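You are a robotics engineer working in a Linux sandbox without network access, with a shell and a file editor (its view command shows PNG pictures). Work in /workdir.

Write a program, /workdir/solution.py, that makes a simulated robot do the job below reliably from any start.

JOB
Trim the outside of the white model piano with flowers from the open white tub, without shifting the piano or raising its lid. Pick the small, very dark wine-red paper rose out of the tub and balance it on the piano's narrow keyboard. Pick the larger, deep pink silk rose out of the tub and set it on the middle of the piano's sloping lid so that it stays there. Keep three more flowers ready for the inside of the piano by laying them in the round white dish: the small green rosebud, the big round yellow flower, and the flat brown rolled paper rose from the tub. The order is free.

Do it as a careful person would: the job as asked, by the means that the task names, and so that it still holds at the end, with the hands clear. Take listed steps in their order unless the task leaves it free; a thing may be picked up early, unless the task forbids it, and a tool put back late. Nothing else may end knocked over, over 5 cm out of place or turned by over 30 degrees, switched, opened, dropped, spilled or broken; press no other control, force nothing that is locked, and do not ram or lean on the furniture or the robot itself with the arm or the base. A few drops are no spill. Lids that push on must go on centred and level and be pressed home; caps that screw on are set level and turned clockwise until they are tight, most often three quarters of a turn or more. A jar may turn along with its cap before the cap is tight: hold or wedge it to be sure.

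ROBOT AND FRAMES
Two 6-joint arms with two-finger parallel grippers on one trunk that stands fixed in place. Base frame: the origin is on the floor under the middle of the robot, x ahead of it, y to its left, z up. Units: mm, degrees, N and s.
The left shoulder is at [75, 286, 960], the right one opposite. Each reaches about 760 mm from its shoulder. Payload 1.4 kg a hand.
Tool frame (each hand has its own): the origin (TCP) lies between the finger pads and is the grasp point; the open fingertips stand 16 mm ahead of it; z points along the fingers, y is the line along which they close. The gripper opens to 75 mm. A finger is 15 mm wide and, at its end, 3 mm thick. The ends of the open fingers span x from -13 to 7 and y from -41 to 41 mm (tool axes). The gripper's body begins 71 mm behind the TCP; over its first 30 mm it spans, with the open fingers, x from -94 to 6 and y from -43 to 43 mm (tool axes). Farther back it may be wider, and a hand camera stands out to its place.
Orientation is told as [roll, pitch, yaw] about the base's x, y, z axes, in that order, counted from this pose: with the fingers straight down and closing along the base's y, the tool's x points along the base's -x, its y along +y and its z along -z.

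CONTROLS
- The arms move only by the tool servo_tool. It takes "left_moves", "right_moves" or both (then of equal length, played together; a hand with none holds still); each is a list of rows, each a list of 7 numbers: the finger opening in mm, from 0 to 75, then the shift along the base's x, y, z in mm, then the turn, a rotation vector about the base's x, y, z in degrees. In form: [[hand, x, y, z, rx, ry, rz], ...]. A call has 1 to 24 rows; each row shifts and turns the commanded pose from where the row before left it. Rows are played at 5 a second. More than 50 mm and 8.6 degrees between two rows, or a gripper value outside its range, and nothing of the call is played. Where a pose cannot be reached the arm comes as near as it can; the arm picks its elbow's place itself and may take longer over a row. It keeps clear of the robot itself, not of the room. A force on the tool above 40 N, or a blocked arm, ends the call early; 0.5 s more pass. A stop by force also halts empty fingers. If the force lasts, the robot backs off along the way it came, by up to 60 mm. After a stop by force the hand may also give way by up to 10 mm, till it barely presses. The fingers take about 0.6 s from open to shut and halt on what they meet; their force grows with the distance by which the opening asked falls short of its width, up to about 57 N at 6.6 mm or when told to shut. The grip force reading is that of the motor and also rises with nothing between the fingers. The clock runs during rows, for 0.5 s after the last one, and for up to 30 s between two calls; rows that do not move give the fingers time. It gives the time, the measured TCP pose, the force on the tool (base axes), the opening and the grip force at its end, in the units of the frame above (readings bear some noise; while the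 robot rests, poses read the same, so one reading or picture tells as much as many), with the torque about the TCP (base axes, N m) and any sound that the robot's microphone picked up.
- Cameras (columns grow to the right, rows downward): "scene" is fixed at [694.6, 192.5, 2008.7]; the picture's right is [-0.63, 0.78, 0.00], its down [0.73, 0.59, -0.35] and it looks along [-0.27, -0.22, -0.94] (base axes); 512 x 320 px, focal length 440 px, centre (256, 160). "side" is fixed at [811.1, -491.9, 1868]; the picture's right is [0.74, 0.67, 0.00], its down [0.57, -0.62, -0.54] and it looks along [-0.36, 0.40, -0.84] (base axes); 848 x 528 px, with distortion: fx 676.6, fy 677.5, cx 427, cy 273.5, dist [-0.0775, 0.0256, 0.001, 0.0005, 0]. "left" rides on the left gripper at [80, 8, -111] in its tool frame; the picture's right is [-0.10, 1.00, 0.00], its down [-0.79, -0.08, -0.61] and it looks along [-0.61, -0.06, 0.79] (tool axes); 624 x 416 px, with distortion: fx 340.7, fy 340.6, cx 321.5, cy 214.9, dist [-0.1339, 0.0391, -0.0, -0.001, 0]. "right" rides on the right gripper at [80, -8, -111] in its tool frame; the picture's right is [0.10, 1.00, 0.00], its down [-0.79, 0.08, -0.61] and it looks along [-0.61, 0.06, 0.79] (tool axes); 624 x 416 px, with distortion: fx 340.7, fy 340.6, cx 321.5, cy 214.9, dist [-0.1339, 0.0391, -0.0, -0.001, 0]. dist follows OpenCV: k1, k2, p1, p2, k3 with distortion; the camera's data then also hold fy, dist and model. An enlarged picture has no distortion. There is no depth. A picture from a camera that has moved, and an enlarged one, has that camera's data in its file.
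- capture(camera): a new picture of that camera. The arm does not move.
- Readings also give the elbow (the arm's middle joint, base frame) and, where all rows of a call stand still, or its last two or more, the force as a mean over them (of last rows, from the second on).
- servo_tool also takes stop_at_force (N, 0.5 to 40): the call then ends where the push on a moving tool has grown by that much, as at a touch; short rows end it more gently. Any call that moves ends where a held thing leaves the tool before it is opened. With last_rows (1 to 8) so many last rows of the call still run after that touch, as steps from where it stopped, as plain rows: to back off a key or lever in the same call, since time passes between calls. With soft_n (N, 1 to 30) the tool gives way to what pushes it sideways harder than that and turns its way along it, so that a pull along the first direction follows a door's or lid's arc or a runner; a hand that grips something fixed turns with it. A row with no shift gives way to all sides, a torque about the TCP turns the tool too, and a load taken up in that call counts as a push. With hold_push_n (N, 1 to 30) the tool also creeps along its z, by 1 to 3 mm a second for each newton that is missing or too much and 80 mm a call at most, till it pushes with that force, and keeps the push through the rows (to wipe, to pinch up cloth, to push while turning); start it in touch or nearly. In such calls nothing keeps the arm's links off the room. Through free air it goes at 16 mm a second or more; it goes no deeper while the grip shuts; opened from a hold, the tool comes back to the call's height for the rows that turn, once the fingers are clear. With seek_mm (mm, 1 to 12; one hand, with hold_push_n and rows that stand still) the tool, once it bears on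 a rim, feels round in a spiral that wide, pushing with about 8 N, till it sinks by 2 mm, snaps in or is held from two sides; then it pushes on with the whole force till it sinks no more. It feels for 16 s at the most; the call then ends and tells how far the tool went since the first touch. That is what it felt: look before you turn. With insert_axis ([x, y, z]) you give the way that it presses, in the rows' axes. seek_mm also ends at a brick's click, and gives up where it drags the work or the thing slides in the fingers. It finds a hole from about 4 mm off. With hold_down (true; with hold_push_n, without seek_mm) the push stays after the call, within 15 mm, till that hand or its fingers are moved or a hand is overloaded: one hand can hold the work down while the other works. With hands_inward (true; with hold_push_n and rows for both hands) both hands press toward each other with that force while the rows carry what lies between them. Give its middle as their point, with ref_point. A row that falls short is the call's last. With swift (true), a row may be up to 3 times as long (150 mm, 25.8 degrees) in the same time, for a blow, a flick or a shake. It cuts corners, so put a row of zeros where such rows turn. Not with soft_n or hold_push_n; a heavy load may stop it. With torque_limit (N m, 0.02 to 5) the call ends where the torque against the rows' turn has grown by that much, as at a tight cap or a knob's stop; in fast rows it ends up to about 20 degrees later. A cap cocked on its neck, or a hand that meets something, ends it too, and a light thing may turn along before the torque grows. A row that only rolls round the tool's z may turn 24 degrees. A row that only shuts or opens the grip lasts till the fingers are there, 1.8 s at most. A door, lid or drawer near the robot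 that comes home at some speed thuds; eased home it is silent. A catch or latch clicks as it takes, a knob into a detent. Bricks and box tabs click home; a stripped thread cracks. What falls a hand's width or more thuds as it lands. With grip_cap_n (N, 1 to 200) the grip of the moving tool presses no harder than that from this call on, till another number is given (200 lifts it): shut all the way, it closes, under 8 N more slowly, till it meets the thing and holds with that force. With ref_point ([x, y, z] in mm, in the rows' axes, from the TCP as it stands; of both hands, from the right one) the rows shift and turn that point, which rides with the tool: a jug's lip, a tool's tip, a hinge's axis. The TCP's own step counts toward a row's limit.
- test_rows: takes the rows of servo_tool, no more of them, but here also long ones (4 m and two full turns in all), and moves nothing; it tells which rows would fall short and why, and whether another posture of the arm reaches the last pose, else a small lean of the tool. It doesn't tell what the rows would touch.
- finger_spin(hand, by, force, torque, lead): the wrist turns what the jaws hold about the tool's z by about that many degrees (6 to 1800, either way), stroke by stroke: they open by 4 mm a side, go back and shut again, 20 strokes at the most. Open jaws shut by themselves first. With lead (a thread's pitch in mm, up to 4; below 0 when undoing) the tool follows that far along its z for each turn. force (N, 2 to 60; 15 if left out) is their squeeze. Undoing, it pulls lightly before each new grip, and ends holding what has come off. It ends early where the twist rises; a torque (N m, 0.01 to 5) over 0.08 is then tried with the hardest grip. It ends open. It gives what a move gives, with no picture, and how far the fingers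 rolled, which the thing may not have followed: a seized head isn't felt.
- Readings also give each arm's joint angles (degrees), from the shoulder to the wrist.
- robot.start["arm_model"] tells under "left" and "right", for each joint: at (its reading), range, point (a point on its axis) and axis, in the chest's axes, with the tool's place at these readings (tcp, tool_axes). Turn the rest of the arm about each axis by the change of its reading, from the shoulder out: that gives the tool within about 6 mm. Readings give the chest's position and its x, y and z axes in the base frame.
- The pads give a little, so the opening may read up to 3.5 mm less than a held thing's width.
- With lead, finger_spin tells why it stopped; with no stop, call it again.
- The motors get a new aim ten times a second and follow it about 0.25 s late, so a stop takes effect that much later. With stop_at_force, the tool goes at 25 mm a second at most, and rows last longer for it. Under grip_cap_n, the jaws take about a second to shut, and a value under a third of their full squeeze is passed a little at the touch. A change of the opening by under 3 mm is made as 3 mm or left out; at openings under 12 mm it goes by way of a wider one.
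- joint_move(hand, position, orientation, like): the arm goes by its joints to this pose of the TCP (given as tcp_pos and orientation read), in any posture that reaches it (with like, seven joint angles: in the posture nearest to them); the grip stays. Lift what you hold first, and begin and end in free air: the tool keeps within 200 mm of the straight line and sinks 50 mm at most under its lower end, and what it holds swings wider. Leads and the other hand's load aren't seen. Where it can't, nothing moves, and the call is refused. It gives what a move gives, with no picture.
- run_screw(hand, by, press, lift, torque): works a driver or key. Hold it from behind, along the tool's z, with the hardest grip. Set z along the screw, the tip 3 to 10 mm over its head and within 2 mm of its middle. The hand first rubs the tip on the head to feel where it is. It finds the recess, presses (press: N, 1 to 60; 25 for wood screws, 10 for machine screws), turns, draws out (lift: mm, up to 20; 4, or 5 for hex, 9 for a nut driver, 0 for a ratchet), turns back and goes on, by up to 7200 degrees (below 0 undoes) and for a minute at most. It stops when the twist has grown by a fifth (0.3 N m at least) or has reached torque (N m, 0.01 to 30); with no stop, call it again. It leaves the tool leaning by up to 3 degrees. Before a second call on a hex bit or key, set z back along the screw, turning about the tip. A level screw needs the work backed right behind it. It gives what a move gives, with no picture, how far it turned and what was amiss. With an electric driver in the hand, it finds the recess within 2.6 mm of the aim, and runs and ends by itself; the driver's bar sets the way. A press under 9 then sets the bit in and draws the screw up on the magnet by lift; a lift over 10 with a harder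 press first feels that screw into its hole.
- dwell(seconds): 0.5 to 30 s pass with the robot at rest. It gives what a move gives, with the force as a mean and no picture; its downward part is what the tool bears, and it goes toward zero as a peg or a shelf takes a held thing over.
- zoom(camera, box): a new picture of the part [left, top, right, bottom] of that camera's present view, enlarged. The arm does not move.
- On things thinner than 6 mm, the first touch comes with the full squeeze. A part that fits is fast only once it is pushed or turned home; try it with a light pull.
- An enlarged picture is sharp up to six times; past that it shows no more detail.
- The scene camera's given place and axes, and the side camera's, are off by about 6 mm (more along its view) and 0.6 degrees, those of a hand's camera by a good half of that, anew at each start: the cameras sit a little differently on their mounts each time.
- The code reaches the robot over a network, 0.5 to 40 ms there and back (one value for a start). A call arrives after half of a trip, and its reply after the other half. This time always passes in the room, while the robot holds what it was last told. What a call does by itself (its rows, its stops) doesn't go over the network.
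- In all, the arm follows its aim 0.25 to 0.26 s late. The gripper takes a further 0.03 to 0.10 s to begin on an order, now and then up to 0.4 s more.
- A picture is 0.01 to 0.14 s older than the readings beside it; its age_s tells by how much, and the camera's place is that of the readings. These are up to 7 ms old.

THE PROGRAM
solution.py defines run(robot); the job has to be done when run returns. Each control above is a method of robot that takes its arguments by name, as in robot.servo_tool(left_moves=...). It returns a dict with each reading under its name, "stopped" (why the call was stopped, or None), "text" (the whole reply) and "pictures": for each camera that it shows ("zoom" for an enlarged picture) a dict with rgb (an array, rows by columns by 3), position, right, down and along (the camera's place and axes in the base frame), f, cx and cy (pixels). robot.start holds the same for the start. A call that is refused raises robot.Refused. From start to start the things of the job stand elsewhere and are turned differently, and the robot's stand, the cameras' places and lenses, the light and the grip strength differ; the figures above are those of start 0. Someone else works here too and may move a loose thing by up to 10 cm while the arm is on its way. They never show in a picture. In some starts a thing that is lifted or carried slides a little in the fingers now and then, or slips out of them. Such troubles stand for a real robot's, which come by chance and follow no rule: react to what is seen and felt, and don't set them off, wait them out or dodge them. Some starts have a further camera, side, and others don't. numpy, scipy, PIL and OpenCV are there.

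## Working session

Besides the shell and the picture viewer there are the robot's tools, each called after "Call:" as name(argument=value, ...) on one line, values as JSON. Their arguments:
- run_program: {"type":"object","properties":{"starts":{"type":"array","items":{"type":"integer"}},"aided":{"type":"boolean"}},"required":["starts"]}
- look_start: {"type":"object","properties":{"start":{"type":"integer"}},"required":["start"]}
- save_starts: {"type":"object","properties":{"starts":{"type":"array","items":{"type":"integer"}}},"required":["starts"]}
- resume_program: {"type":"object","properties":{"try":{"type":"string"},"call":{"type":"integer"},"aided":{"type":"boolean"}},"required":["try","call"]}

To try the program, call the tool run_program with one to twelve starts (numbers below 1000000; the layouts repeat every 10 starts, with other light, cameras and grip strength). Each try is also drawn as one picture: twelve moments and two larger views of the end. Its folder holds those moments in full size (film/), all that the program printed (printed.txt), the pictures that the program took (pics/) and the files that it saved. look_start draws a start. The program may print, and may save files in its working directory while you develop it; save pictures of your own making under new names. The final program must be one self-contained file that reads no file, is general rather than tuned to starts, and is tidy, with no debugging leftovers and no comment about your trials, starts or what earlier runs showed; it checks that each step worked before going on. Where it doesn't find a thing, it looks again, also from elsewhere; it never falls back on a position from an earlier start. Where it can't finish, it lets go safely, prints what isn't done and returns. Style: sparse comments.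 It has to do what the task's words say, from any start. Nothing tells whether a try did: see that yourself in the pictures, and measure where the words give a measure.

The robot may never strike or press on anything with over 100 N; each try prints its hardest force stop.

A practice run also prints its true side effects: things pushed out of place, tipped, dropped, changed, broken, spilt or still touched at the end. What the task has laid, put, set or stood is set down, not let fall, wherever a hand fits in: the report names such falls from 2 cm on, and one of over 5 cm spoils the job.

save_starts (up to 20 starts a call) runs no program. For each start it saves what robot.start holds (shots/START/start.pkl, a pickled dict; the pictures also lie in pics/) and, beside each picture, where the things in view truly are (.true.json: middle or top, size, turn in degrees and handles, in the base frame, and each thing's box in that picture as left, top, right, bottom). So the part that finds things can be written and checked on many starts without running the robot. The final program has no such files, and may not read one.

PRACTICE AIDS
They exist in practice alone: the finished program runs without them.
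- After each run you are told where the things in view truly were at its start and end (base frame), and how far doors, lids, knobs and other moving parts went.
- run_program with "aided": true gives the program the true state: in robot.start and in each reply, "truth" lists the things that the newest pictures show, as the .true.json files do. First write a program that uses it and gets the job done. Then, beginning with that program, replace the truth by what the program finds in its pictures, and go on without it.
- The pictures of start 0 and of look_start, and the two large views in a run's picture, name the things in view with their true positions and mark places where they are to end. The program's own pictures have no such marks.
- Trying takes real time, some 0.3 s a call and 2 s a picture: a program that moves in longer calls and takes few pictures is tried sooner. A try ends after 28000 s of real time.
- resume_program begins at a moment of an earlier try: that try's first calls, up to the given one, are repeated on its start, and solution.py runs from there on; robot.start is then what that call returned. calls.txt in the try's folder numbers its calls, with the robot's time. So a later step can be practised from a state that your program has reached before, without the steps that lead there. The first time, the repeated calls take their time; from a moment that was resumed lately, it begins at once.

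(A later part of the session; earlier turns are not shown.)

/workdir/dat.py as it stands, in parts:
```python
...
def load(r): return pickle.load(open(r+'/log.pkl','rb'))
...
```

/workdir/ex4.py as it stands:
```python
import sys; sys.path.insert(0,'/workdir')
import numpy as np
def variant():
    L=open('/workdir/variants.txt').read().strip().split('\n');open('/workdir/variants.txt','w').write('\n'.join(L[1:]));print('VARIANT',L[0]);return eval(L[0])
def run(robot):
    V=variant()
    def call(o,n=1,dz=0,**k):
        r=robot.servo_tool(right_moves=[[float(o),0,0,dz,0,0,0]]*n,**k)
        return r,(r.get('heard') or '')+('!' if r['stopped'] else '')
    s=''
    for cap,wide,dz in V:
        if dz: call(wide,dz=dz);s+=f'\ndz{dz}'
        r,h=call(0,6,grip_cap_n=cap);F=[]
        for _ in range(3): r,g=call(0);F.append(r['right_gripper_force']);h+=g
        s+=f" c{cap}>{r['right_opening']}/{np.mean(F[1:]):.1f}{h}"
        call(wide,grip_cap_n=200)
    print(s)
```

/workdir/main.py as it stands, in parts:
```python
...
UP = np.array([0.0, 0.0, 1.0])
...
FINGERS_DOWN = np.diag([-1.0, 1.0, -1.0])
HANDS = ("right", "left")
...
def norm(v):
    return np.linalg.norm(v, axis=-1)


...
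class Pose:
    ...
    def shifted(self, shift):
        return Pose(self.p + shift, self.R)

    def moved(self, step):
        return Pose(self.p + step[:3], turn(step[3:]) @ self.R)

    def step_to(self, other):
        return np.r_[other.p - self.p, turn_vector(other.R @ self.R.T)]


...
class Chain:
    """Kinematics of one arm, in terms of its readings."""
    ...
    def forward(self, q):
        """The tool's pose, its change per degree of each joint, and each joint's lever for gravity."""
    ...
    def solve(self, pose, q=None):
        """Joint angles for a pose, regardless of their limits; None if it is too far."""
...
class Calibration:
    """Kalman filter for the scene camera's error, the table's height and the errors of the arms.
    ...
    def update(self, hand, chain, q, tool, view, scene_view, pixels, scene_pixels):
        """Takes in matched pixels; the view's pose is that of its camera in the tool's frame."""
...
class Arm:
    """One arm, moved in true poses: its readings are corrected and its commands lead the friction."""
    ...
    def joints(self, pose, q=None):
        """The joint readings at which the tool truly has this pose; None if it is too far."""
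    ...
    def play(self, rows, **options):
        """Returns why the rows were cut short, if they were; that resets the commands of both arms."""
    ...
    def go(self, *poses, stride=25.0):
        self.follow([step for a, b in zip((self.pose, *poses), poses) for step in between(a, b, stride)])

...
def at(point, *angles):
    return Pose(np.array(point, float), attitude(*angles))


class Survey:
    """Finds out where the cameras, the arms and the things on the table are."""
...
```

```bash
cd /workdir && cat > fr3.py <<'E'
import pickle,glob,sys,numpy as np
from main import *
np.set_printoptions(suppress=True,precision=2,linewidth=200)
def data(run):
    start,log=pickle.load(open(f'runs/{run}/log.pkl','rb'));D={}
    def rd(r,h): return Pose(np.array(r[h+'_tcp_pos'],float),Rotation.from_euler('xyz',r[h+'_orientation'],degrees=True).as_matrix()@FINGERS_DOWN)
    for h in HANDS:
        ch=Chain(start,h);cmd=rd(start,h);q=ch.solve(cmd,np.array(start[h+'_joint angles'])[Chain.JOINTS]);qc=q.copy();out=[]
        for i,(n,k,r) in enumerate(log):
            if n!='servo_tool': continue
            rows=k.get(h+'_moves',[]);path=[qc]
            for row in rows:
                if any(row[1:]):
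                    cmd=cmd.moved(np.array(row[1:]));s=ch.solve(cmd,path[-1])
                    if s is not None: path.append(s)
            qn=ch.solve(rd(r,h),np.array(r[h+'_joint angles'])[Chain.JOINTS])
            if qn is None: continue
            if r['stopped']: cmd=rd(r,h);qc=qn;q=qn;continue
            if len(path)>1 and 'out of reach' not in r['text']: out.append((i+1,np.array(path),q,qn,ch.forward(qn)[2],cmd.p-rd(r,h).p))
            qc=path[-1];q=qn
        D[h]=out
    return D
if __name__=='__main__':
    A={r:data(r) for r in sys.argv[1:]};pickle.dump(A,open('fr3.pkl','wb'))
    for r,D in A.items():
        for h,out in D.items():
            s=''
            for j in range(6):
                X=[];Y=[]
                for n,path,q,qn,lev,_ in out:
                    d=qn[j]-q[j];pj=path[:,j];dj=np.diff(pj)
                    if abs(d)>0.15 and (np.sign(d)*dj>-0.02).all(): X.append([1,np.sign(d),lev[j],np.sign(d)*abs(lev[j])]);Y.append(pj[-1]-qn[j])
                X=np.array(X);Y=np.array(Y)
                if len(Y)<8: s+=' |-';continue
                w=np.linalg.solve(X.T@X+np.diag([0,0,.05,.05]),X.T@Y);s+=f" |{w[0]:.2f} {w[1]:.2f}"+(f" {w[2]:.2f} {w[3]:.2f}" if j in(1,2) else '')+f" ({(Y-X@w).std():.2f})"
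            print(r[-7:],h[0],len(out),s)
E
python fr3.py 074_start16 074_start17 074_start18 067_start1 067_start12 067_start13 067_start15
```

```text
start16 r 174  |0.10 0.13 (0.16) |-0.45 0.24 -0.22 0.36 (0.36) |-0.81 0.43 -0.71 -0.13 (0.59) |0.18 0.15 (0.35) |0.00 0.10 (0.17) |-0.02 0.15 (0.18)
start16 l 94  |-0.08 0.15 (0.16) |1.01 1.00 0.57 -0.08 (0.37) |-3.59 1.89 -2.97 -1.49 (0.52) |0.08 0.33 (0.43) |-0.25 0.13 (0.21) |-0.04 0.25 (0.23)
start17 r 141  |0.06 0.13 (0.16) |-0.60 0.19 -0.22 0.37 (0.26) |0.77 0.05 0.65 0.29 (0.47) |-0.01 0.18 (0.40) |0.14 0.12 (0.16) |0.04 0.23 (0.19)
start17 l 25  |0.03 0.14 (0.09) |-0.07 0.57 -0.02 0.01 (0.36) |1.82 0.19 1.87 -0.10 (0.35) |0.08 0.09 (0.28) |0.04 0.32 (0.16) |0.00 0.23 (0.14)
start18 r 142  |-0.01 0.10 (0.18) |0.05 0.34 0.17 0.22 (0.32) |-0.03 0.35 -0.33 -0.19 (0.57) |-0.14 0.08 (0.36) |-0.06 0.13 (0.16) |-0.11 0.18 (0.20)
start18 l 74  |0.02 0.10 (0.16) |-0.28 -0.76 -0.21 1.04 (0.32) |1.51 -0.18 1.82 0.61 (0.71) |-0.06 0.05 (0.53) |0.01 0.22 (0.19) |0.01 0.24 (0.19)
_start1 r 118  |0.12 0.13 (0.10) |0.61 0.44 0.44 0.25 (0.27) |-0.54 0.52 -0.95 -0.32 (0.47) |-0.36 0.15 (0.33) |0.13 0.15 (0.19) |0.06 0.23 (0.20)
_start1 l 37  |0.04 0.15 (0.10) |0.10 -0.05 0.03 0.48 (0.16) |-0.78 -0.34 -0.52 0.75 (0.38) |-0.04 0.16 (0.41) |-0.03 0.22 (0.17) |0.01 0.22 (0.15)
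start12 r 63  |0.01 0.12 (0.17) |0.17 0.09 0.15 0.45 (0.21) |-0.25 0.19 -0.23 0.10 (0.36) |0.17 0.14 (0.32) |0.10 0.19 (0.20) |-0.03 0.15 (0.18)
start12 l 61  |-0.07 0.23 (0.13) |-0.07 0.36 0.00 0.28 (0.41) |0.84 0.94 0.83 -0.67 (0.52) |-0.19 0.41 (0.60) |-0.04 0.16 (0.20) |-0.10 0.14 (0.20)
start13 r 75  |0.07 0.12 (0.14) |-0.07 0.31 0.05 0.32 (0.30) |-0.51 0.04 -0.60 0.41 (0.48) |0.01 0.11 (0.31) |-0.08 0.16 (0.21) |0.10 0.16 (0.22)
start13 l 22  |-0.08 0.15 (0.22) |0.37 1.25 0.13 -0.44 (0.29) |-1.49 -0.48 -1.40 0.50 (0.51) |0.07 0.27 (0.34) |- |-
start15 r 110  |0.01 0.09 (0.15) |0.34 0.08 0.48 0.43 (0.27) |-2.16 0.47 -3.09 -0.27 (0.52) |-0.07 0.28 (0.37) |-0.01 0.22 (0.19) |-0.02 0.20 (0.18)
start15 l 31  |0.05 0.07 (0.11) |-0.03 -0.53 -0.10 0.71 (0.22) |-1.64 -1.17 -1.08 1.66 (0.35) |0.27 0.09 (0.28) |0.00 0.22 (0.15) |-0.01 0.23 (0.18)
```

```bash
cd /workdir && python - <<'E'
import pickle,numpy as np
np.set_printoptions(suppress=True,precision=2,linewidth=200,sign=' ')
A=pickle.load(open('fr3.pkl','rb'))
for run,h,lo,hi in (('074_start18','left',48,62),('074_start18','left',84,96),('074_start18','right',430,442)):
  print(run,h)
  for n,path,q,qn,lev,d in A[run][h]:
    if lo<=n<=hi: print(n,'dcmd',(path[-1]-path[0])[:4],'dq',(qn-q)[:4],'res',(path[-1]-qn)[:4],round(qn[2]))
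E
```

```text
074_start18 left
48 dcmd [ 78.45  40.68 -23.97 -52.88] dq [ 78.53  40.7  -23.46 -53.37] res [ 0.19  0.67 -0.95  0.59] 77
49 dcmd [  2.9   14.71 -21.02   2.94] dq [  3.08  14.1  -20.6    2.56] res [ 0.01  1.28 -1.37  0.97] 57
51 dcmd [ -0.01   9.76 -14.03  10.65] dq [ -0.06   9.19 -12.77   9.55] res [ 0.06  1.85 -2.63  2.07] 44
53 dcmd [ 0.02  1.74  5.67 -6.87] dq [-0.04  2.96  3.2  -4.55] res [ 0.12  0.62 -0.17 -0.25] 47
54 dcmd [-0.   -1.7  -1.23  0.3 ] dq [ 0.01 -0.29 -1.36  0.03] res [ 0.11 -0.78 -0.04  0.02] 46
55 dcmd [-0.   -0.22  1.01 -0.36] dq [ 0.02 -0.07  0.7  -0.22] res [ 0.09 -0.93  0.27 -0.12] 46
57 dcmd [ 0.01  2.58  1.52 -2.24] dq [ 0.05  0.33  1.77 -2.41] res [ 0.05  1.32  0.02  0.05] 48
58 dcmd [ 0.02  0.2  -0.9   0.99] dq [-0.05  0.37  0.1   0.37] res [ 0.11  1.15 -0.97  0.67] 48
59 dcmd [-0.02 -1.43 -0.14 -0.87] dq [ 0.01 -0.09  0.11 -0.58] res [ 0.08 -0.19 -1.22  0.38] 48
074_start18 left
84 dcmd [  0.45   9.92 -15.89  12.09] dq [  0.52   9.43 -14.46  10.95] res [ 0.24  1.67 -2.66  1.9 ] 37
86 dcmd [-0.02 -3.63  8.44 -6.49] dq [ 0.11 -0.81  4.96 -3.79] res [ 0.11 -1.15  0.82 -0.79] 42
87 dcmd [-0.06 -0.12  0.3  -0.3 ] dq [-0.01 -0.02  0.07 -0.04] res [ 0.06 -1.25  1.06 -1.05] 42
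88 dcmd [ 0.01 -0.1   0.3  -0.3 ] dq [-0.06 -0.38  0.9  -1.17] res [ 0.13 -0.97  0.45 -0.18] 43
89 dcmd [ 0.04  2.6  -0.03  1.23] dq [ 0.1   0.33  0.67  0.84] res [ 0.07  1.3  -0.26  0.21] 43
90 dcmd [-0.03 -2.21 -1.69 -1.16] dq [-0.01 -0.44 -1.87 -0.45] res [ 0.05 -0.47 -0.08 -0.5 ] 41
91 dcmd [ 0.01  2.13  1.78 -0.16] dq [ 0.01  0.7   2.47 -1.27] res [ 0.05  0.96 -0.77  0.6 ] 44
92 dcmd [-0.   -2.41 -1.47  1.02] dq [ 0.07 -0.45 -3.04  2.17] res [-0.03 -1.    0.8  -0.55] 41
93 dcmd [-0.02  1.57  1.16 -0.72] dq [-0.04  0.14  2.19 -1.63] res [-0.01  0.43 -0.22  0.36] 43
94 dcmd [-0.01 -1.51 -0.87  0.42] dq [-0.08 -0.22 -1.85  1.09] res [ 0.06 -0.86  0.76 -0.3 ] 41
96 dcmd [-0.    4.31 -8.65  6.46] dq [ 0.03  1.92 -6.36  4.73] res [ 0.03  1.52 -1.5   1.4 ] 35
074_start18 right
431 dcmd [-0.56 -1.35  1.12 -0.73] dq [-0.3  -0.03  0.22 -0.62] res [-0.12 -0.63  0.87 -0.48] 83
433 dcmd [ 0.33  4.9   1.87 -5.39] dq [ 0.24  3.84  2.   -5.74] res [-0.03  0.42  0.73 -0.12] 85
435 dcmd [-0.15  1.63  0.41 -1.94] dq [-0.17  1.96 -0.01 -1.27] res [-0.    0.1   1.15 -0.79] 85
436 dcmd [ 0.28 -1.58  0.26 -0.3 ] dq [ 0.2  -0.15  0.37 -0.69] res [ 0.07 -1.33  1.04 -0.4 ] 86
437 dcmd [-0.36 -0.14 -0.08  0.7 ] dq [-0.19 -0.1   0.18  0.12] res [-0.1  -1.37  0.78  0.18] 86
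438 dcmd [ 0.27 -0.08 -0.98 -0.26] dq [ 0.13 -0.08 -0.79  0.35] res [ 0.04 -1.38  0.59 -0.43] 85
439 dcmd [-0.2   0.14  1.1  -0.36] dq [-0.08 -0.1   0.68 -0.33] res [-0.08 -1.14  1.01 -0.47] 86
```

```bash
cd /workdir && cat > ex8.py <<'E'
import sys,pickle; sys.path.insert(0,'/workdir')
import numpy as np, main
from main import *
from ex4 import variant
main.trace=lambda *w:None
class A2(Arm):
    thr,cross,half,gain,clip=0.08,0,1,0.6,0.5
    def follow(self, poses):
        q, command, rows = self.q, self.command, []
        for pose in poses:
            goal = self.joints(pose, q)
            heading = np.clip((goal - q) / self.thr, -1, 1)
            aim = goal + self.lead.mean(0) + self.urge*heading * (self.lead[1] - self.lead[0]) / 2
            aim = self.chain.forward(np.clip(aim, *(self.chain.limits + [0.3, -0.3]).T))[0]
            step = command.step_to(aim)
            count = int(max(norm(step[:3]) / 48, norm(step[3:]) / 8.2)) + 1
            rows += [[self.asked, *(step / count).tolist()]] * count
            q, command = goal, aim
        self.command = command
        self.play(rows + [[self.asked] + [0.0] * 6] * 2);self.n+=1
        pushed = np.abs(heading) == 1
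        side = (heading[pushed] > 0).astype(int)
        e=self.gain * np.clip(q - self.q, -self.clip, self.clip)[pushed]
        self.lead[side, pushed] += e; self.lead[1-side, pushed] += self.cross*e
        self.lead = np.clip(self.lead, np.outer([-1, 1], self.FRICTION) - 1, np.outer([-1, 1], self.FRICTION) + 1)
        self.low=min(self.low,self.pose.p[2]-poses[-1].p[2])
    def settle(self,pose,within,tries=6):
        prev=None;self.urge=1
        for _ in range(tries):
            e=pose.p-self.pose.p
            if norm(e)<within: break
            if prev is not None and e@prev<-0.4*prev@prev: self.urge*=self.half
            prev=e
            if self.cart:
                step=np.r_[np.clip(e*self.cart,-6,6),0,0,0];self.command=self.command.moved(step);self.play([[self.asked,*step.tolist()],[self.asked]+[0.]*6]);self.n+=1
                self.low=min(self.low,self.pose.p[2]-pose.p[2])
            else: self.go(pose,stride=4)
        self.urge=1
def run(robot):
    V=variant()
    cal=Calibration(760);arms={h:A2(robot,h,cal) for h in HANDS}
    for h,a in arms.items(): a.urge=1;a.n=0;a.low=0;a.cart=0;a.other=a;a.go(Survey.PARK[h])
    for h,P in V['poses']:
        a=arms[h];base=at(*P);a.go(at([300,base.p[1]+(100 if h=='left' else 0),1000],0),at([base.p[0]-60,base.p[1],960],*P[1:]))
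        print(h,P,a.joints(base)[2].round())
        for name,opt in V['opts'].items():
            a.__dict__.update(dict(thr=0.08,cross=0,half=1,gain=0.6,clip=0.5,cart=0),**opt);rng=np.random.default_rng(1);R=[]
            for k in range(V['n']):
                a.lead=np.outer([-1,1],a.FRICTION)
                g=base.shifted([*rng.uniform(-15,15,2),0]);a.go(g.shifted([-30,30,70]),g.shifted([0,0,55]));n=a.n
                for hh,w in ((35,3),(14,2),(0,1.2)):
                    a.low=0;a.go(g.shifted(UP*hh),stride=8);a.settle(g.shifted(UP*hh),w)
                e=a.pose.p-g.p;R.append([a.n-n,norm(e),abs(e[2]),-a.low])
            print('  ',name,np.mean(R,0).round(1),np.max(R,0).round(1))
        a.go(at([base.p[0]-60,base.p[1],960],*P[1:]),at([300,base.p[1]+(100 if h=='left' else 0),1000],0),Survey.PARK[h])
E
cat > variants.txt <<'E'
dict(n=5,poses=[('left',([480,-60,880],-35,30)),('left',([570,130,935],-18,27)),('right',([560,-100,880],30,25))],opts=dict(v0={},half=dict(half=0.6),thr=dict(thr=0.25),cross=dict(cross=0.7,gain=0.5,clip=1),cart=dict(cart=1.3)))
E
python - <<'E'
import pickle,numpy as np
from main import *
start,log=pickle.load(open('/workdir/runs/074_start18/log.pkl','rb'))
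class R: pass
r=R();r.start=start
for h,P in [('left',([480,-60,880],-35,30)),('left',([570,130,935],-18,27)),('right',([560,-100,880],30,25)),('left',([510,-100,790],-35,30)),('left',([510,-100,790],-35,40)),('left',([510,-100,790],-35,45))]:
    a=Arm(r,h,Calibration(760));print(h,P,[a.joints(at(*P).shifted(UP*z)) [2].round() if a.joints(at(*P).shifted(UP*z)) is not None else None for z in (0,35,55)])
E
```

```text
left ([480, -60, 880], -35, 30) [np.float64(59.0), np.float64(52.0), np.float64(46.0)]
left ([570, 130, 935], -18, 27) [np.float64(48.0), np.float64(32.0), None]
right ([560, -100, 880], 30, 25) [np.float64(55.0), np.float64(46.0), np.float64(39.0)]
left ([510, -100, 790], -35, 30) [np.float64(39.0), np.float64(32.0), np.float64(25.0)]
left ([510, -100, 790], -35, 40) [np.float64(66.0), np.float64(63.0), np.float64(61.0)]
left ([510, -100, 790], -35, 45) [np.float64(75.0), np.float64(73.0), np.float64(71.0)]
```

```bash
cd /workdir && ls && wc -l src/*.py && cat build.sh && cat harness.py && cat stub.py && cat inject.txt
```

```text
__pycache__
an.py
an2.py
build.sh
cal9.pkl
calfit.py
dat.py
devlib.py
ex1.py
ex2.py
ex3.py
ex4.py
ex5.py
ex6.py
ex7.py
ex8.py
fr.py
fr2.py
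fr3.pkl
fr3.py
harness.py
inject.txt
kin.py
m4.pkl
main.py
meas.py
mkset.py
mont.py
off.py
ortho.py
pics
reg.py
revive.py
rp.py
runs
set.pkl
shots
solution.py
src
src_bak1
start0
stub.py
summ.py
sv.py
t1.py
t10.py
t11.py
t12.py
t13.py
t14.py
t15.py
t16.py
t17.py
t2.py
t3.py
t4.py
t5.py
t6.py
t7.py
t8.py
t9.py
tr.py
v
variants.txt
w.pkl
  189 src/10_base.py
   42 src/20_chain.py
  171 src/30_calib.py
  142 src/40_arm.py
  161 src/50_bench.py
  138 src/55_sight.py
  161 src/60_plan.py
  385 src/70_job.py
 1389 total
cd /workdir; cat src/*.py > main.py
import sys,pickle,time,traceback
import numpy as np
np.set_printoptions(suppress=True,precision=1,linewidth=200)
import main
SHORT={'wine-red paper rose':'wine','pink silk rose':'pink','green rosebud':'green','yellow ranunculus':'yellow','rolled paper rose':'rolled','trinket dish':'dish','flower tub':'tub','model piano':'piano'}
class Spy:
    def __init__(s,robot,out):
        s.r=robot;s.start=robot.start;s.Refused=robot.Refused;s.n=0;s.out=out;s.T={};s.N={};s.log=[];s.kind=None;s.rng=np.random.default_rng();s.inject=eval(open('/workdir/inject.txt').read())
    def __getattr__(s,name):
        def f(**k):
            for h in ('left_moves','right_moves'):
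                rows=k.get(h)
                if name=='servo_tool' and rows and s.inject.get(s.kind) and rows[0][0]==0 and np.abs(np.array(rows)[:,1:3]).sum()>60:
                    s.inject[s.kind]-=1;i=int(s.rng.uniform(0.05,0.9)*(len(rows)-3));rows=k[h]=[list(x) for x in rows]
                    rows[i][0]=rows[i+1][0]=rows[i+2][0]=60.;s.out('INJECT',s.kind,i,len(rows))
            r=getattr(s.r,name)(**k);s.n+=1
            s.log.append((name,k,{a:({c:{x:y for x,y in p.items() if x!='rgb'} for c,p in b.items()} if a=='pictures' else b) for a,b in r.items()}))
            if r.get('stopped'): s.out('STOPPED',r['stopped'])
            for a in r:
                if 'sound' in a or 'heard' in a: s.out('SOUND',r[a])
            t=r.get('truth') or []
            for x in (t.get('things',[]) if isinstance(t,dict) else t):
                n=SHORT.get(x['name'])
                if n:
                    v=np.r_[x['centre'],x.get('yaw',0),x.get('tilt',0)]
                    s.N[n]=v
                    if n in s.T and (np.abs(v-s.T[n])>[0.9,0.9,0.9,2,2]).any(): s.out('   true',n,v.round().astype(int))
                    elif n in s.T: continue
                    s.T[n]=v
            return r
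        return f
def run(robot):
    f=open('trace.txt','w');t0=time.time()
    def out(*w):
        if w[0]=='PLAN': spy.kind=w[1].split()[0]
        if w[0]=='@':
            n=[v for k,v in SHORT.items() if k.split()[0]==w[1].split()[0]][0]
            if n not in spy.N: return
            w=('  @',n,'true-est',spy.N[n][:3]-w[2],'tilt',int(spy.N[n][4]),*w[3:])
        print(spy.n,*w,file=f,flush=True)
    jobs=[];init=main.Job.__init__
    def hook(j,r): jobs.append(j);init(j,r)
    main.Job.__init__=hook
    spy=Spy(robot,out);main.trace=out
    main.print=lambda *w:(out('PRINT',*w),print(*w))
    try: main.run(spy)
    except Exception: out(traceback.format_exc());raise
    finally:
        out('real',round(time.time()-t0),'cpu',round(time.process_time()))
        pickle.dump((robot.start,spy.log),open('log.pkl','wb'))
        main.Job.__init__=init
        j=jobs[0].survey;pickle.dump(dict(cal=j.calibration.__dict__,mount={h:a.mount for h,a in j.arms.items()}),open('job.pkl','wb'))
import sys; sys.path.insert(0,'/workdir')
from harness import run
{'pink':1,'wine-red':1,'yellow':1,'green':1,'rolled':1}
```

```bash
cd /workdir && cat src/10_base.py src/20_chain.py src/30_calib.py
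```

```text
"""Trims the model piano with two roses and lays three more flowers in the dish.

The hand cameras are located by matching the table's grain against a top view from the scene
camera, which corrects the arms' readings. Units are mm and degrees, in the base frame.
"""
from contextlib import suppress
from dataclasses import dataclass, field, replace
from functools import lru_cache
from itertools import islice, product

import cv2
import numpy as np
from scipy.ndimage import distance_transform_edt, map_coordinates
from scipy.optimize import least_squares
from scipy.spatial.transform import Rotation

UP = np.array([0.0, 0.0, 1.0])
CIRCLE = np.array([[np.cos(a), np.sin(a), 0] for a in np.radians(range(0, 360, 30))])
FINGERS_DOWN = np.diag([-1.0, 1.0, -1.0])
HANDS = ("right", "left")
FULL_OPENING = 75
HOVER = 35.0
TABLE_GUESS = 760.0
WORK_AREA = np.array([[150.0, -350.0], [830.0, 430.0]])


class Trouble(Exception):
    """A step did not work."""


def norm(v):
    return np.linalg.norm(v, axis=-1)


def turn(vector):
    return Rotation.from_rotvec(vector, degrees=True).as_matrix()


def turn_vector(matrix):
    return Rotation.from_matrix(matrix).as_rotvec(degrees=True)


def attitude(yaw, tilt=0.0, roll=0.0):
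    """Tool axes with the fingertips swung forward by tilt, heading along yaw."""
    return turn([0, 0, yaw]) @ turn([0, -tilt, 0]) @ turn([roll, 0, 0]) @ FINGERS_DOWN


def lifted(xy, z):
    xy = np.asarray(xy, float)[..., :2]
    return np.concatenate([xy, np.broadcast_to(z, xy.shape[:-1])[..., None]], -1)


def blur(image, sigma):
    return cv2.GaussianBlur(image, (0, 0), sigma)


@dataclass
class Pose:
    p: np.ndarray
    R: np.ndarray

    def __call__(self, points):
        return np.asarray(points, float) @ self.R.T + self.p

    def __matmul__(self, other):
        return Pose(self(other.p), self.R @ other.R)

    def local(self, points):
        return (np.asarray(points, float) - self.p) @ self.R

    def inverse(self):
        return Pose(-self.p @ self.R, self.R.T)

    def shifted(self, shift):
        return Pose(self.p + shift, self.R)

    def moved(self, step):
        return Pose(self.p + step[:3], turn(step[3:]) @ self.R)

    def step_to(self, other):
        return np.r_[other.p - self.p, turn_vector(other.R @ self.R.T)]


@dataclass
class View:
    """A picture without distortion, with the pose of its camera."""
    rgb: np.ndarray
    f: float
    centre: np.ndarray
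    pose: Pose

    @staticmethod
    def of(picture):
        axes = Rotation.from_matrix(np.array([picture[k] for k in ("right", "down", "along")]).T)
        return View(picture["rgb"], picture["f"], np.array([picture["cx"], picture["cy"]]) - 0.5,
                    Pose(np.array(picture["position"], float), axes.as_matrix()))

    @property
    def size(self):
        return np.array(self.rgb.shape[1::-1])

    def project(self, points):
        q = self.pose.local(points)
        return self.f * q[..., :2] / np.maximum(q[..., 2:], 1.0) + self.centre

    def sees(self, points, margin=0):
        uv = self.project(points)
        return ((uv >= margin) & (uv <= self.size - 1 - margin)).all(-1)

    def rays(self, uv):
        return lifted((np.asarray(uv) - self.centre) / self.f, 1.0) @ self.pose.R.T

    def hit(self, uv, z):
        rays = self.rays(uv)
        return self.pose.p + rays * ((z - self.pose.p[2]) / np.minimum(rays[..., 2:], -1e-3))

    def scale(self, point):
        """Pixels per mm at a point."""
        return self.f / self.pose.local(point)[..., 2]

    def top_view(self, grid, z, image=None):
        """The picture laid on the level z, and where that is valid."""
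        image = self.rgb if image is None else image
        lens = np.array([[self.f, 0, self.centre[0]], [0, self.f, self.centre[1]], [0, 0, 1]])
        plane = np.c_[[0, grid.cell, 0], [grid.cell, 0, 0], lifted(grid.origin, z) - self.pose.p]
        warp = lens @ self.pose.R.T @ plane
        how = dict(dsize=grid.shape[::-1], flags=cv2.INTER_LINEAR | cv2.WARP_INVERSE_MAP)
        valid = cv2.warpPerspective(np.full(image.shape[:2], 255, np.uint8), warp, **how) == 255
        rows, cols = np.ogrid[:grid.shape[0], :grid.shape[1]]
        valid &= warp[2, 0] * cols + warp[2, 1] * rows + warp[2, 2] > 0
        return cv2.warpPerspective(image, warp, **how), valid


@dataclass
class Grid:
    """A raster on a level: rows run along x, columns along y."""
    origin: np.ndarray
    shape: tuple
    cell: float

    @staticmethod
    def over(low, high, cell):
        low = np.asarray(low, float)
        return Grid(low, tuple(int(n) for n in np.ceil((high - low) / cell)), cell)

    def index(self, points):
        return (np.asarray(points)[..., :2] - self.origin) / self.cell

    def point(self, index):
        return self.origin + np.asarray(index) * self.cell

    def points(self):
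        return self.point(np.moveaxis(np.indices(self.shape), 0, -1))

    def fill(self, outline):
        mask = np.zeros(self.shape, np.uint8)
        cv2.fillPoly(mask, [np.int32(self.index(outline)[:, ::-1] * 16)], 1, shift=4)
        return mask


def sample(image, uv):
    return map_coordinates(image, [uv[..., 1], uv[..., 0]], order=1, mode="nearest")


def spread(corners, spacing):
    """Evenly spaced points along a polyline."""
    corners = np.asarray(corners, float)
    run = np.r_[0, np.cumsum(norm(np.diff(corners, axis=0)))]
    return np.stack([np.interp(np.arange(0, run[-1], spacing), run, c) for c in corners.T], -1)


def contrast(image, uv, offset):
    """How much brighter the picture is on one side of a chain of pixels than on the other."""
    along = np.gradient(uv, axis=-2)
    across = along[..., ::-1] * [1, -1] * offset / norm(along)[..., None]
    return sample(image, uv + across) - sample(image, uv - across)


def best_of(score, middle, reach, step):
    """Maximises a score, which takes rows of parameters, on a grid and then on finer ones."""
    middle, reach, step = (np.array(v, float) for v in (middle, reach, step))
    for _ in range(6):
        axes = [np.arange(-n, n + 1) * s for n, s in zip(np.round(reach / step), step)]
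        tries = middle + np.stack(np.meshgrid(*axes), -1).reshape(-1, len(axes))
        scores = np.concatenate([score(part) for part in np.array_split(tries, len(tries) // 500 + 1)])
        middle, reach, step = tries[scores.argmax()], np.minimum(reach, step), step / 2
    return middle, scores.max()


class Chain:
    """Kinematics of one arm, in terms of its readings."""
    JOINTS = [0, 1, 3, 4, 5, 6]

    def __init__(self, start, hand):
        model = {k: np.array(v) for k, v in start["arm_model"][hand].items()}
        chest = Pose(np.array(start["chest position"]), np.array(start["chest axes"]).T)
        self.rest, self.limits = model["at"][self.JOINTS], model["range"][self.JOINTS]
        self.points = chest(model["point"][self.JOINTS])
        axes = model["axis"][self.JOINTS] @ chest.R.T
        self.axes = axes / norm(axes)[:, None]
        self.tool = chest @ Pose(model["tcp"], Rotation.from_matrix(model["tool_axes"].T).as_matrix())

    def forward(self, q):
        """The tool's pose, its change per degree of each joint, and each joint's lever for gravity."""
        shift, rotation, axes, points = np.zeros(3), np.eye(3), [], []
        for axis, point, step in zip(self.axes, self.points, turn(self.axes * (q - self.rest)[:, None])):
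            axes.append(rotation @ axis)
            points.append(rotation @ point + shift)
            rotation = rotation @ step
            shift = points[-1] - rotation @ point
        tool, axes, points = Pose(shift, rotation) @ self.tool, np.array(axes), np.array(points)
        jacobian = np.vstack([np.radians(np.cross(axes, tool.p - points)).T, axes.T])
        return tool, jacobian, np.cross(axes, points[-1] - points)[:, 2] / 300

    def solve(self, pose, q=None):
        """Joint angles for a pose, regardless of their limits; None if it is too far."""
        q = np.array(self.rest if q is None else q, float)
        for _ in range(25):
            tool, jacobian, _ = self.forward(q)
            miss = tool.step_to(pose)
            if norm(miss) < 0.02:
                return q
            step = np.linalg.solve(jacobian.T @ jacobian + 1e-4 * np.eye(6), jacobian.T @ miss)
            q += step * min(1.0, 25 / np.abs(step).max())
            q[2] = max(q[2], 0.0)
        return None

    def leeway(self, q):
        return -np.inf if q is None else min((q - self.limits[:, 0]).min(), (self.limits[:, 1] - q).min())


def grain(image, valid):
    """The fine pattern of a top view, freed from light and shade."""
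    weight = valid.astype(np.float32)
    level = np.log(image.astype(np.float32).mean(2) + 8) * weight
    fine, coarse = (blur(level, s) / (blur(weight, s) + 1e-6) for s in (1.0, 3.3))
    detail = (fine - coarse) * weight
    return detail / (np.sqrt(blur(detail ** 2, 4)) + 0.003)


class TableMap:
    """The table's grain as the scene camera shows it."""
    PATCH = 16

    def __init__(self, view, z):
        self.grid, self.z, self.view = Grid.over(*WORK_AREA, 0.6), z, view
        self.grain = grain(*view.top_view(self.grid, z))

    def window(self, points, margin=0):
        index = self.grid.index(points)
        low = np.clip(np.floor(index.min(0)) - margin, 0, self.grid.shape).astype(int)
        high = np.clip(np.ceil(index.max(0)) + margin, 0, self.grid.shape).astype(int)
        return np.s_[low[0]:high[0], low[1]:high[1]], Grid(self.grid.point(low), tuple(high - low), self.grid.cell)

    def pairs(self, view, search):
        """Spots of the table where a view shows them, and where the map has them."""
        half, reach = self.PATCH, int(search / self.grid.cell)
        spots = view.hit(np.mgrid[0.03:0.98:26j, 0.04:0.8:17j].reshape(2, -1).T * view.size, self.z)
        index = np.unique(np.round(self.grid.index(spots[footprint(view, spots) < 2.8]) / 12) * 12, axis=0)
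        index = index[((index > half + reach) & (index < np.array(self.grid.shape) - half - reach)).all(1)]
        pairs = []
        if len(index):
            window, part = self.window(self.grid.point(index), half + 2)
            image, valid = view.top_view(part, self.z)
            pattern = grain(image, valid)
        for i, j in index.astype(int):
            a, b = i - window[0].start, j - window[1].start
            patch = np.s_[a - half:a + half, b - half:b + half]
            if not valid[patch].all():
                continue
            around = self.grain[i - half - reach:i + half + reach, j - half - reach:j + half + reach]
            score = cv2.matchTemplate(around, pattern[patch], cv2.TM_CCOEFF_NORMED)
            _, best, _, (v, u) = cv2.minMaxLoc(score)
            if best > 0.42 and 0 < min(u, v) and max(u, v) < 2 * reach:
                ridge = (score > 0.7 * best).sum() > 40
                fine = peak_offset(*score[u - 1:u + 2, v]), peak_offset(*score[u, v - 1:v + 2])
                if not ridge:
                    pairs.append([[i, j], [i + u - reach + fine[0], j + v - reach + fine[1]]])
        return lifted(self.grid.point(np.reshape(pairs, (-1, 2, 2))), self.z).swapaxes(0, 1)

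    def match(self, view, search):
        """Pixels of a view and the scene camera's pixels of the same spots on the table."""
        for radius in (search, 3):
            seen, mapped = self.pairs(view, radius)
            if len(seen) < 10:
                return None
            _, agree = cv2.findHomography(seen[:, :2].copy(), mapped[:, :2].copy(), cv2.RANSAC, 0.6 + radius / 40)
            if agree is None or agree.sum() < 10:
                return None
            pixels, mapped = view.project(seen[agree.ravel() > 0]), mapped[agree.ravel() > 0]

            def misses(step):
                moved = replace(view, pose=view.pose.moved(step))
                return np.r_[(moved.hit(pixels, self.z) - mapped)[:, :2].ravel(), step / [30, 30, 30, 5, 5, 5]]

            fit = least_squares(misses, np.zeros(6), loss="soft_l1", f_scale=0.4)
            view = replace(view, pose=view.pose.moved(fit.x))
        good = norm(fit.fun[:-6].reshape(-1, 2)) < 0.9
        return (pixels[good], self.view.project(mapped[good])) if good.sum() >= 10 else None


def footprint(view, points):
    """Length on the table that one pixel covers at these points."""
    return norm(points - view.pose.p) ** 2 / np.abs(view.pose.p[2] - points[..., 2]) / view.f


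def peak_offset(before, peak, after):
    return 0.5 * (before - after) / np.minimum(before - 2 * peak + after, -1e-9)


class Calibration:
    """Kalman filter for the scene camera's error, the table's height and the errors of the arms.

    An arm's share: joint offsets, sag, its base's pose, the camera's twist, and passing play.
    """
    ROOM = np.array([7, 7, 10, 0.6, 0.6, 0.6, 40])
    ARM = np.array([0.4, 0.5, 0.5, 2.5, 2.5, 2.5, 0.4, 0.4, 1.2, 2.0, 2.0, 2.0, 0.2, 0.2,
                    0.35, 0.35, 0.35, 0.8, 0.8, 0.5, 0.12, 0.12, 0.15])

    def __init__(self, table):
        self.state = np.zeros(7 + 2 * len(self.ARM))
        self.cover = np.diag(np.r_[self.ROOM, self.ARM, self.ARM] ** 2)
        self.guess, self.last, self.free = table, {}, np.arange(7)

    @property
    def table(self):
        return self.guess + self.state[6]

    def share(self, hand):
        return 7 + len(self.ARM) * HANDS.index(hand) + np.arange(len(self.ARM))

    def fading(self, hand, tool):
        step = self.last.get(hand, tool).step_to(tool)
        return np.exp(-(norm(step[:3]) + 3 * norm(step[3:])) / 150)

    def effects(self, chain, q):
        tool, jacobian, lever = chain.forward(q)
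        base_tilt = np.vstack([np.radians(np.cross(np.eye(3)[:2], tool.p - chain.points[0])).T, np.eye(3, 2)])
        return np.hstack([jacobian, (jacobian * lever)[:, 1:4], np.eye(6, 3), base_tilt,
                          np.vstack([np.zeros((3, 3)), tool.R]), np.eye(6)])

    def error(self, hand, chain, q, tool):
        """The step from the tool's read pose to its true one."""
        share = self.state[self.share(hand)]
        share[-6:] *= self.fading(hand, tool)
        return self.effects(chain, q) @ share

    def scene(self, view):
        return replace(view, pose=view.pose.moved(self.state[:6]))

    def update(self, hand, chain, q, tool, view, scene_view, pixels, scene_pixels):
        """Takes in matched pixels; the view's pose is that of its camera in the tool's frame."""
        play, keep = self.share(hand)[-6:], np.ones(len(self.state))
        keep[play] = self.fading(hand, tool)
        state, cover = self.state * keep, self.cover * np.outer(keep, keep)
        cover[play, play] += (1 - keep[play] ** 2 + 0.05) * self.ARM[-6:] ** 2
        link = np.zeros((13, len(state)))
        link[:6, self.share(hand)], link[6 + self.free, self.free] = self.effects(chain, q), 1
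        link = link[:6 + len(self.free)]
        prior, scatter = link @ state, link @ cover @ link.T
        whiten = np.linalg.inv(np.linalg.cholesky(scatter))

        def misses(x):
            room = np.r_[x[6:], state[len(self.free):7]]
            seen = replace(view, pose=tool.moved(x[:6]) @ view.pose)
            spots = seen.hit(pixels, self.guess + room[6])
            mapped = replace(scene_view, pose=scene_view.pose.moved(room[:6])).hit(scene_pixels, self.guess + room[6])
            noise = 0.15 + 0.2 * footprint(seen, spots)
            return np.r_[whiten @ (x - prior), ((spots - mapped)[:, :2] / noise[:, None]).ravel()]

        fit = least_squares(misses, prior, method="lm")
        if np.sqrt(np.mean(fit.fun[len(prior):] ** 2)) > 1.5 or norm(fit.fun[:len(prior)]) > 9:
            return False
        gain = cover @ link.T @ np.linalg.inv(scatter)
        self.state = state + gain @ (fit.x - prior)
        self.cover = cover - gain @ (scatter - np.linalg.inv(fit.jac.T @ fit.jac)) @ gain.T
        self.last[hand] = tool
        return True

    def fix_room(self):
        """From here on the scene camera and the table define the frame."""
        room = self.cover[:, :7]
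        self.cover = self.cover - room @ np.linalg.solve(room[:7], room.T)
        self.free = np.arange(0)


def mount_error(views):
    """How far a hand camera sits from its told place, judged by the outline of the open fingers."""
    view, image = views[0], blur(np.mean([v.rgb.mean(2) for v in views], 0), 0.8)
    edge = spread([[5, 45.2, -8], [5, 40.8, 16], [5, 38.1, 16], [-6, 37.7, 15], [-28, 38.2, -10]], 1.0)

    def score(shifts):
        shifts = (shifts @ view.pose.R.T)[:, None]
        return np.mean([np.tanh(-side * contrast(image, view.project(edge * [1, side, 1] - shifts), 1.0) / 25)
                        for side in (-1, 1)], axis=(0, 2))

    shift, fit = best_of(score, [0, 0, 0], [12, 12, 15], [1, 1, 3])
    if fit < 0.6:
        raise Trouble("a hand camera does not show its fingers")
    return view.pose.R @ shift
```

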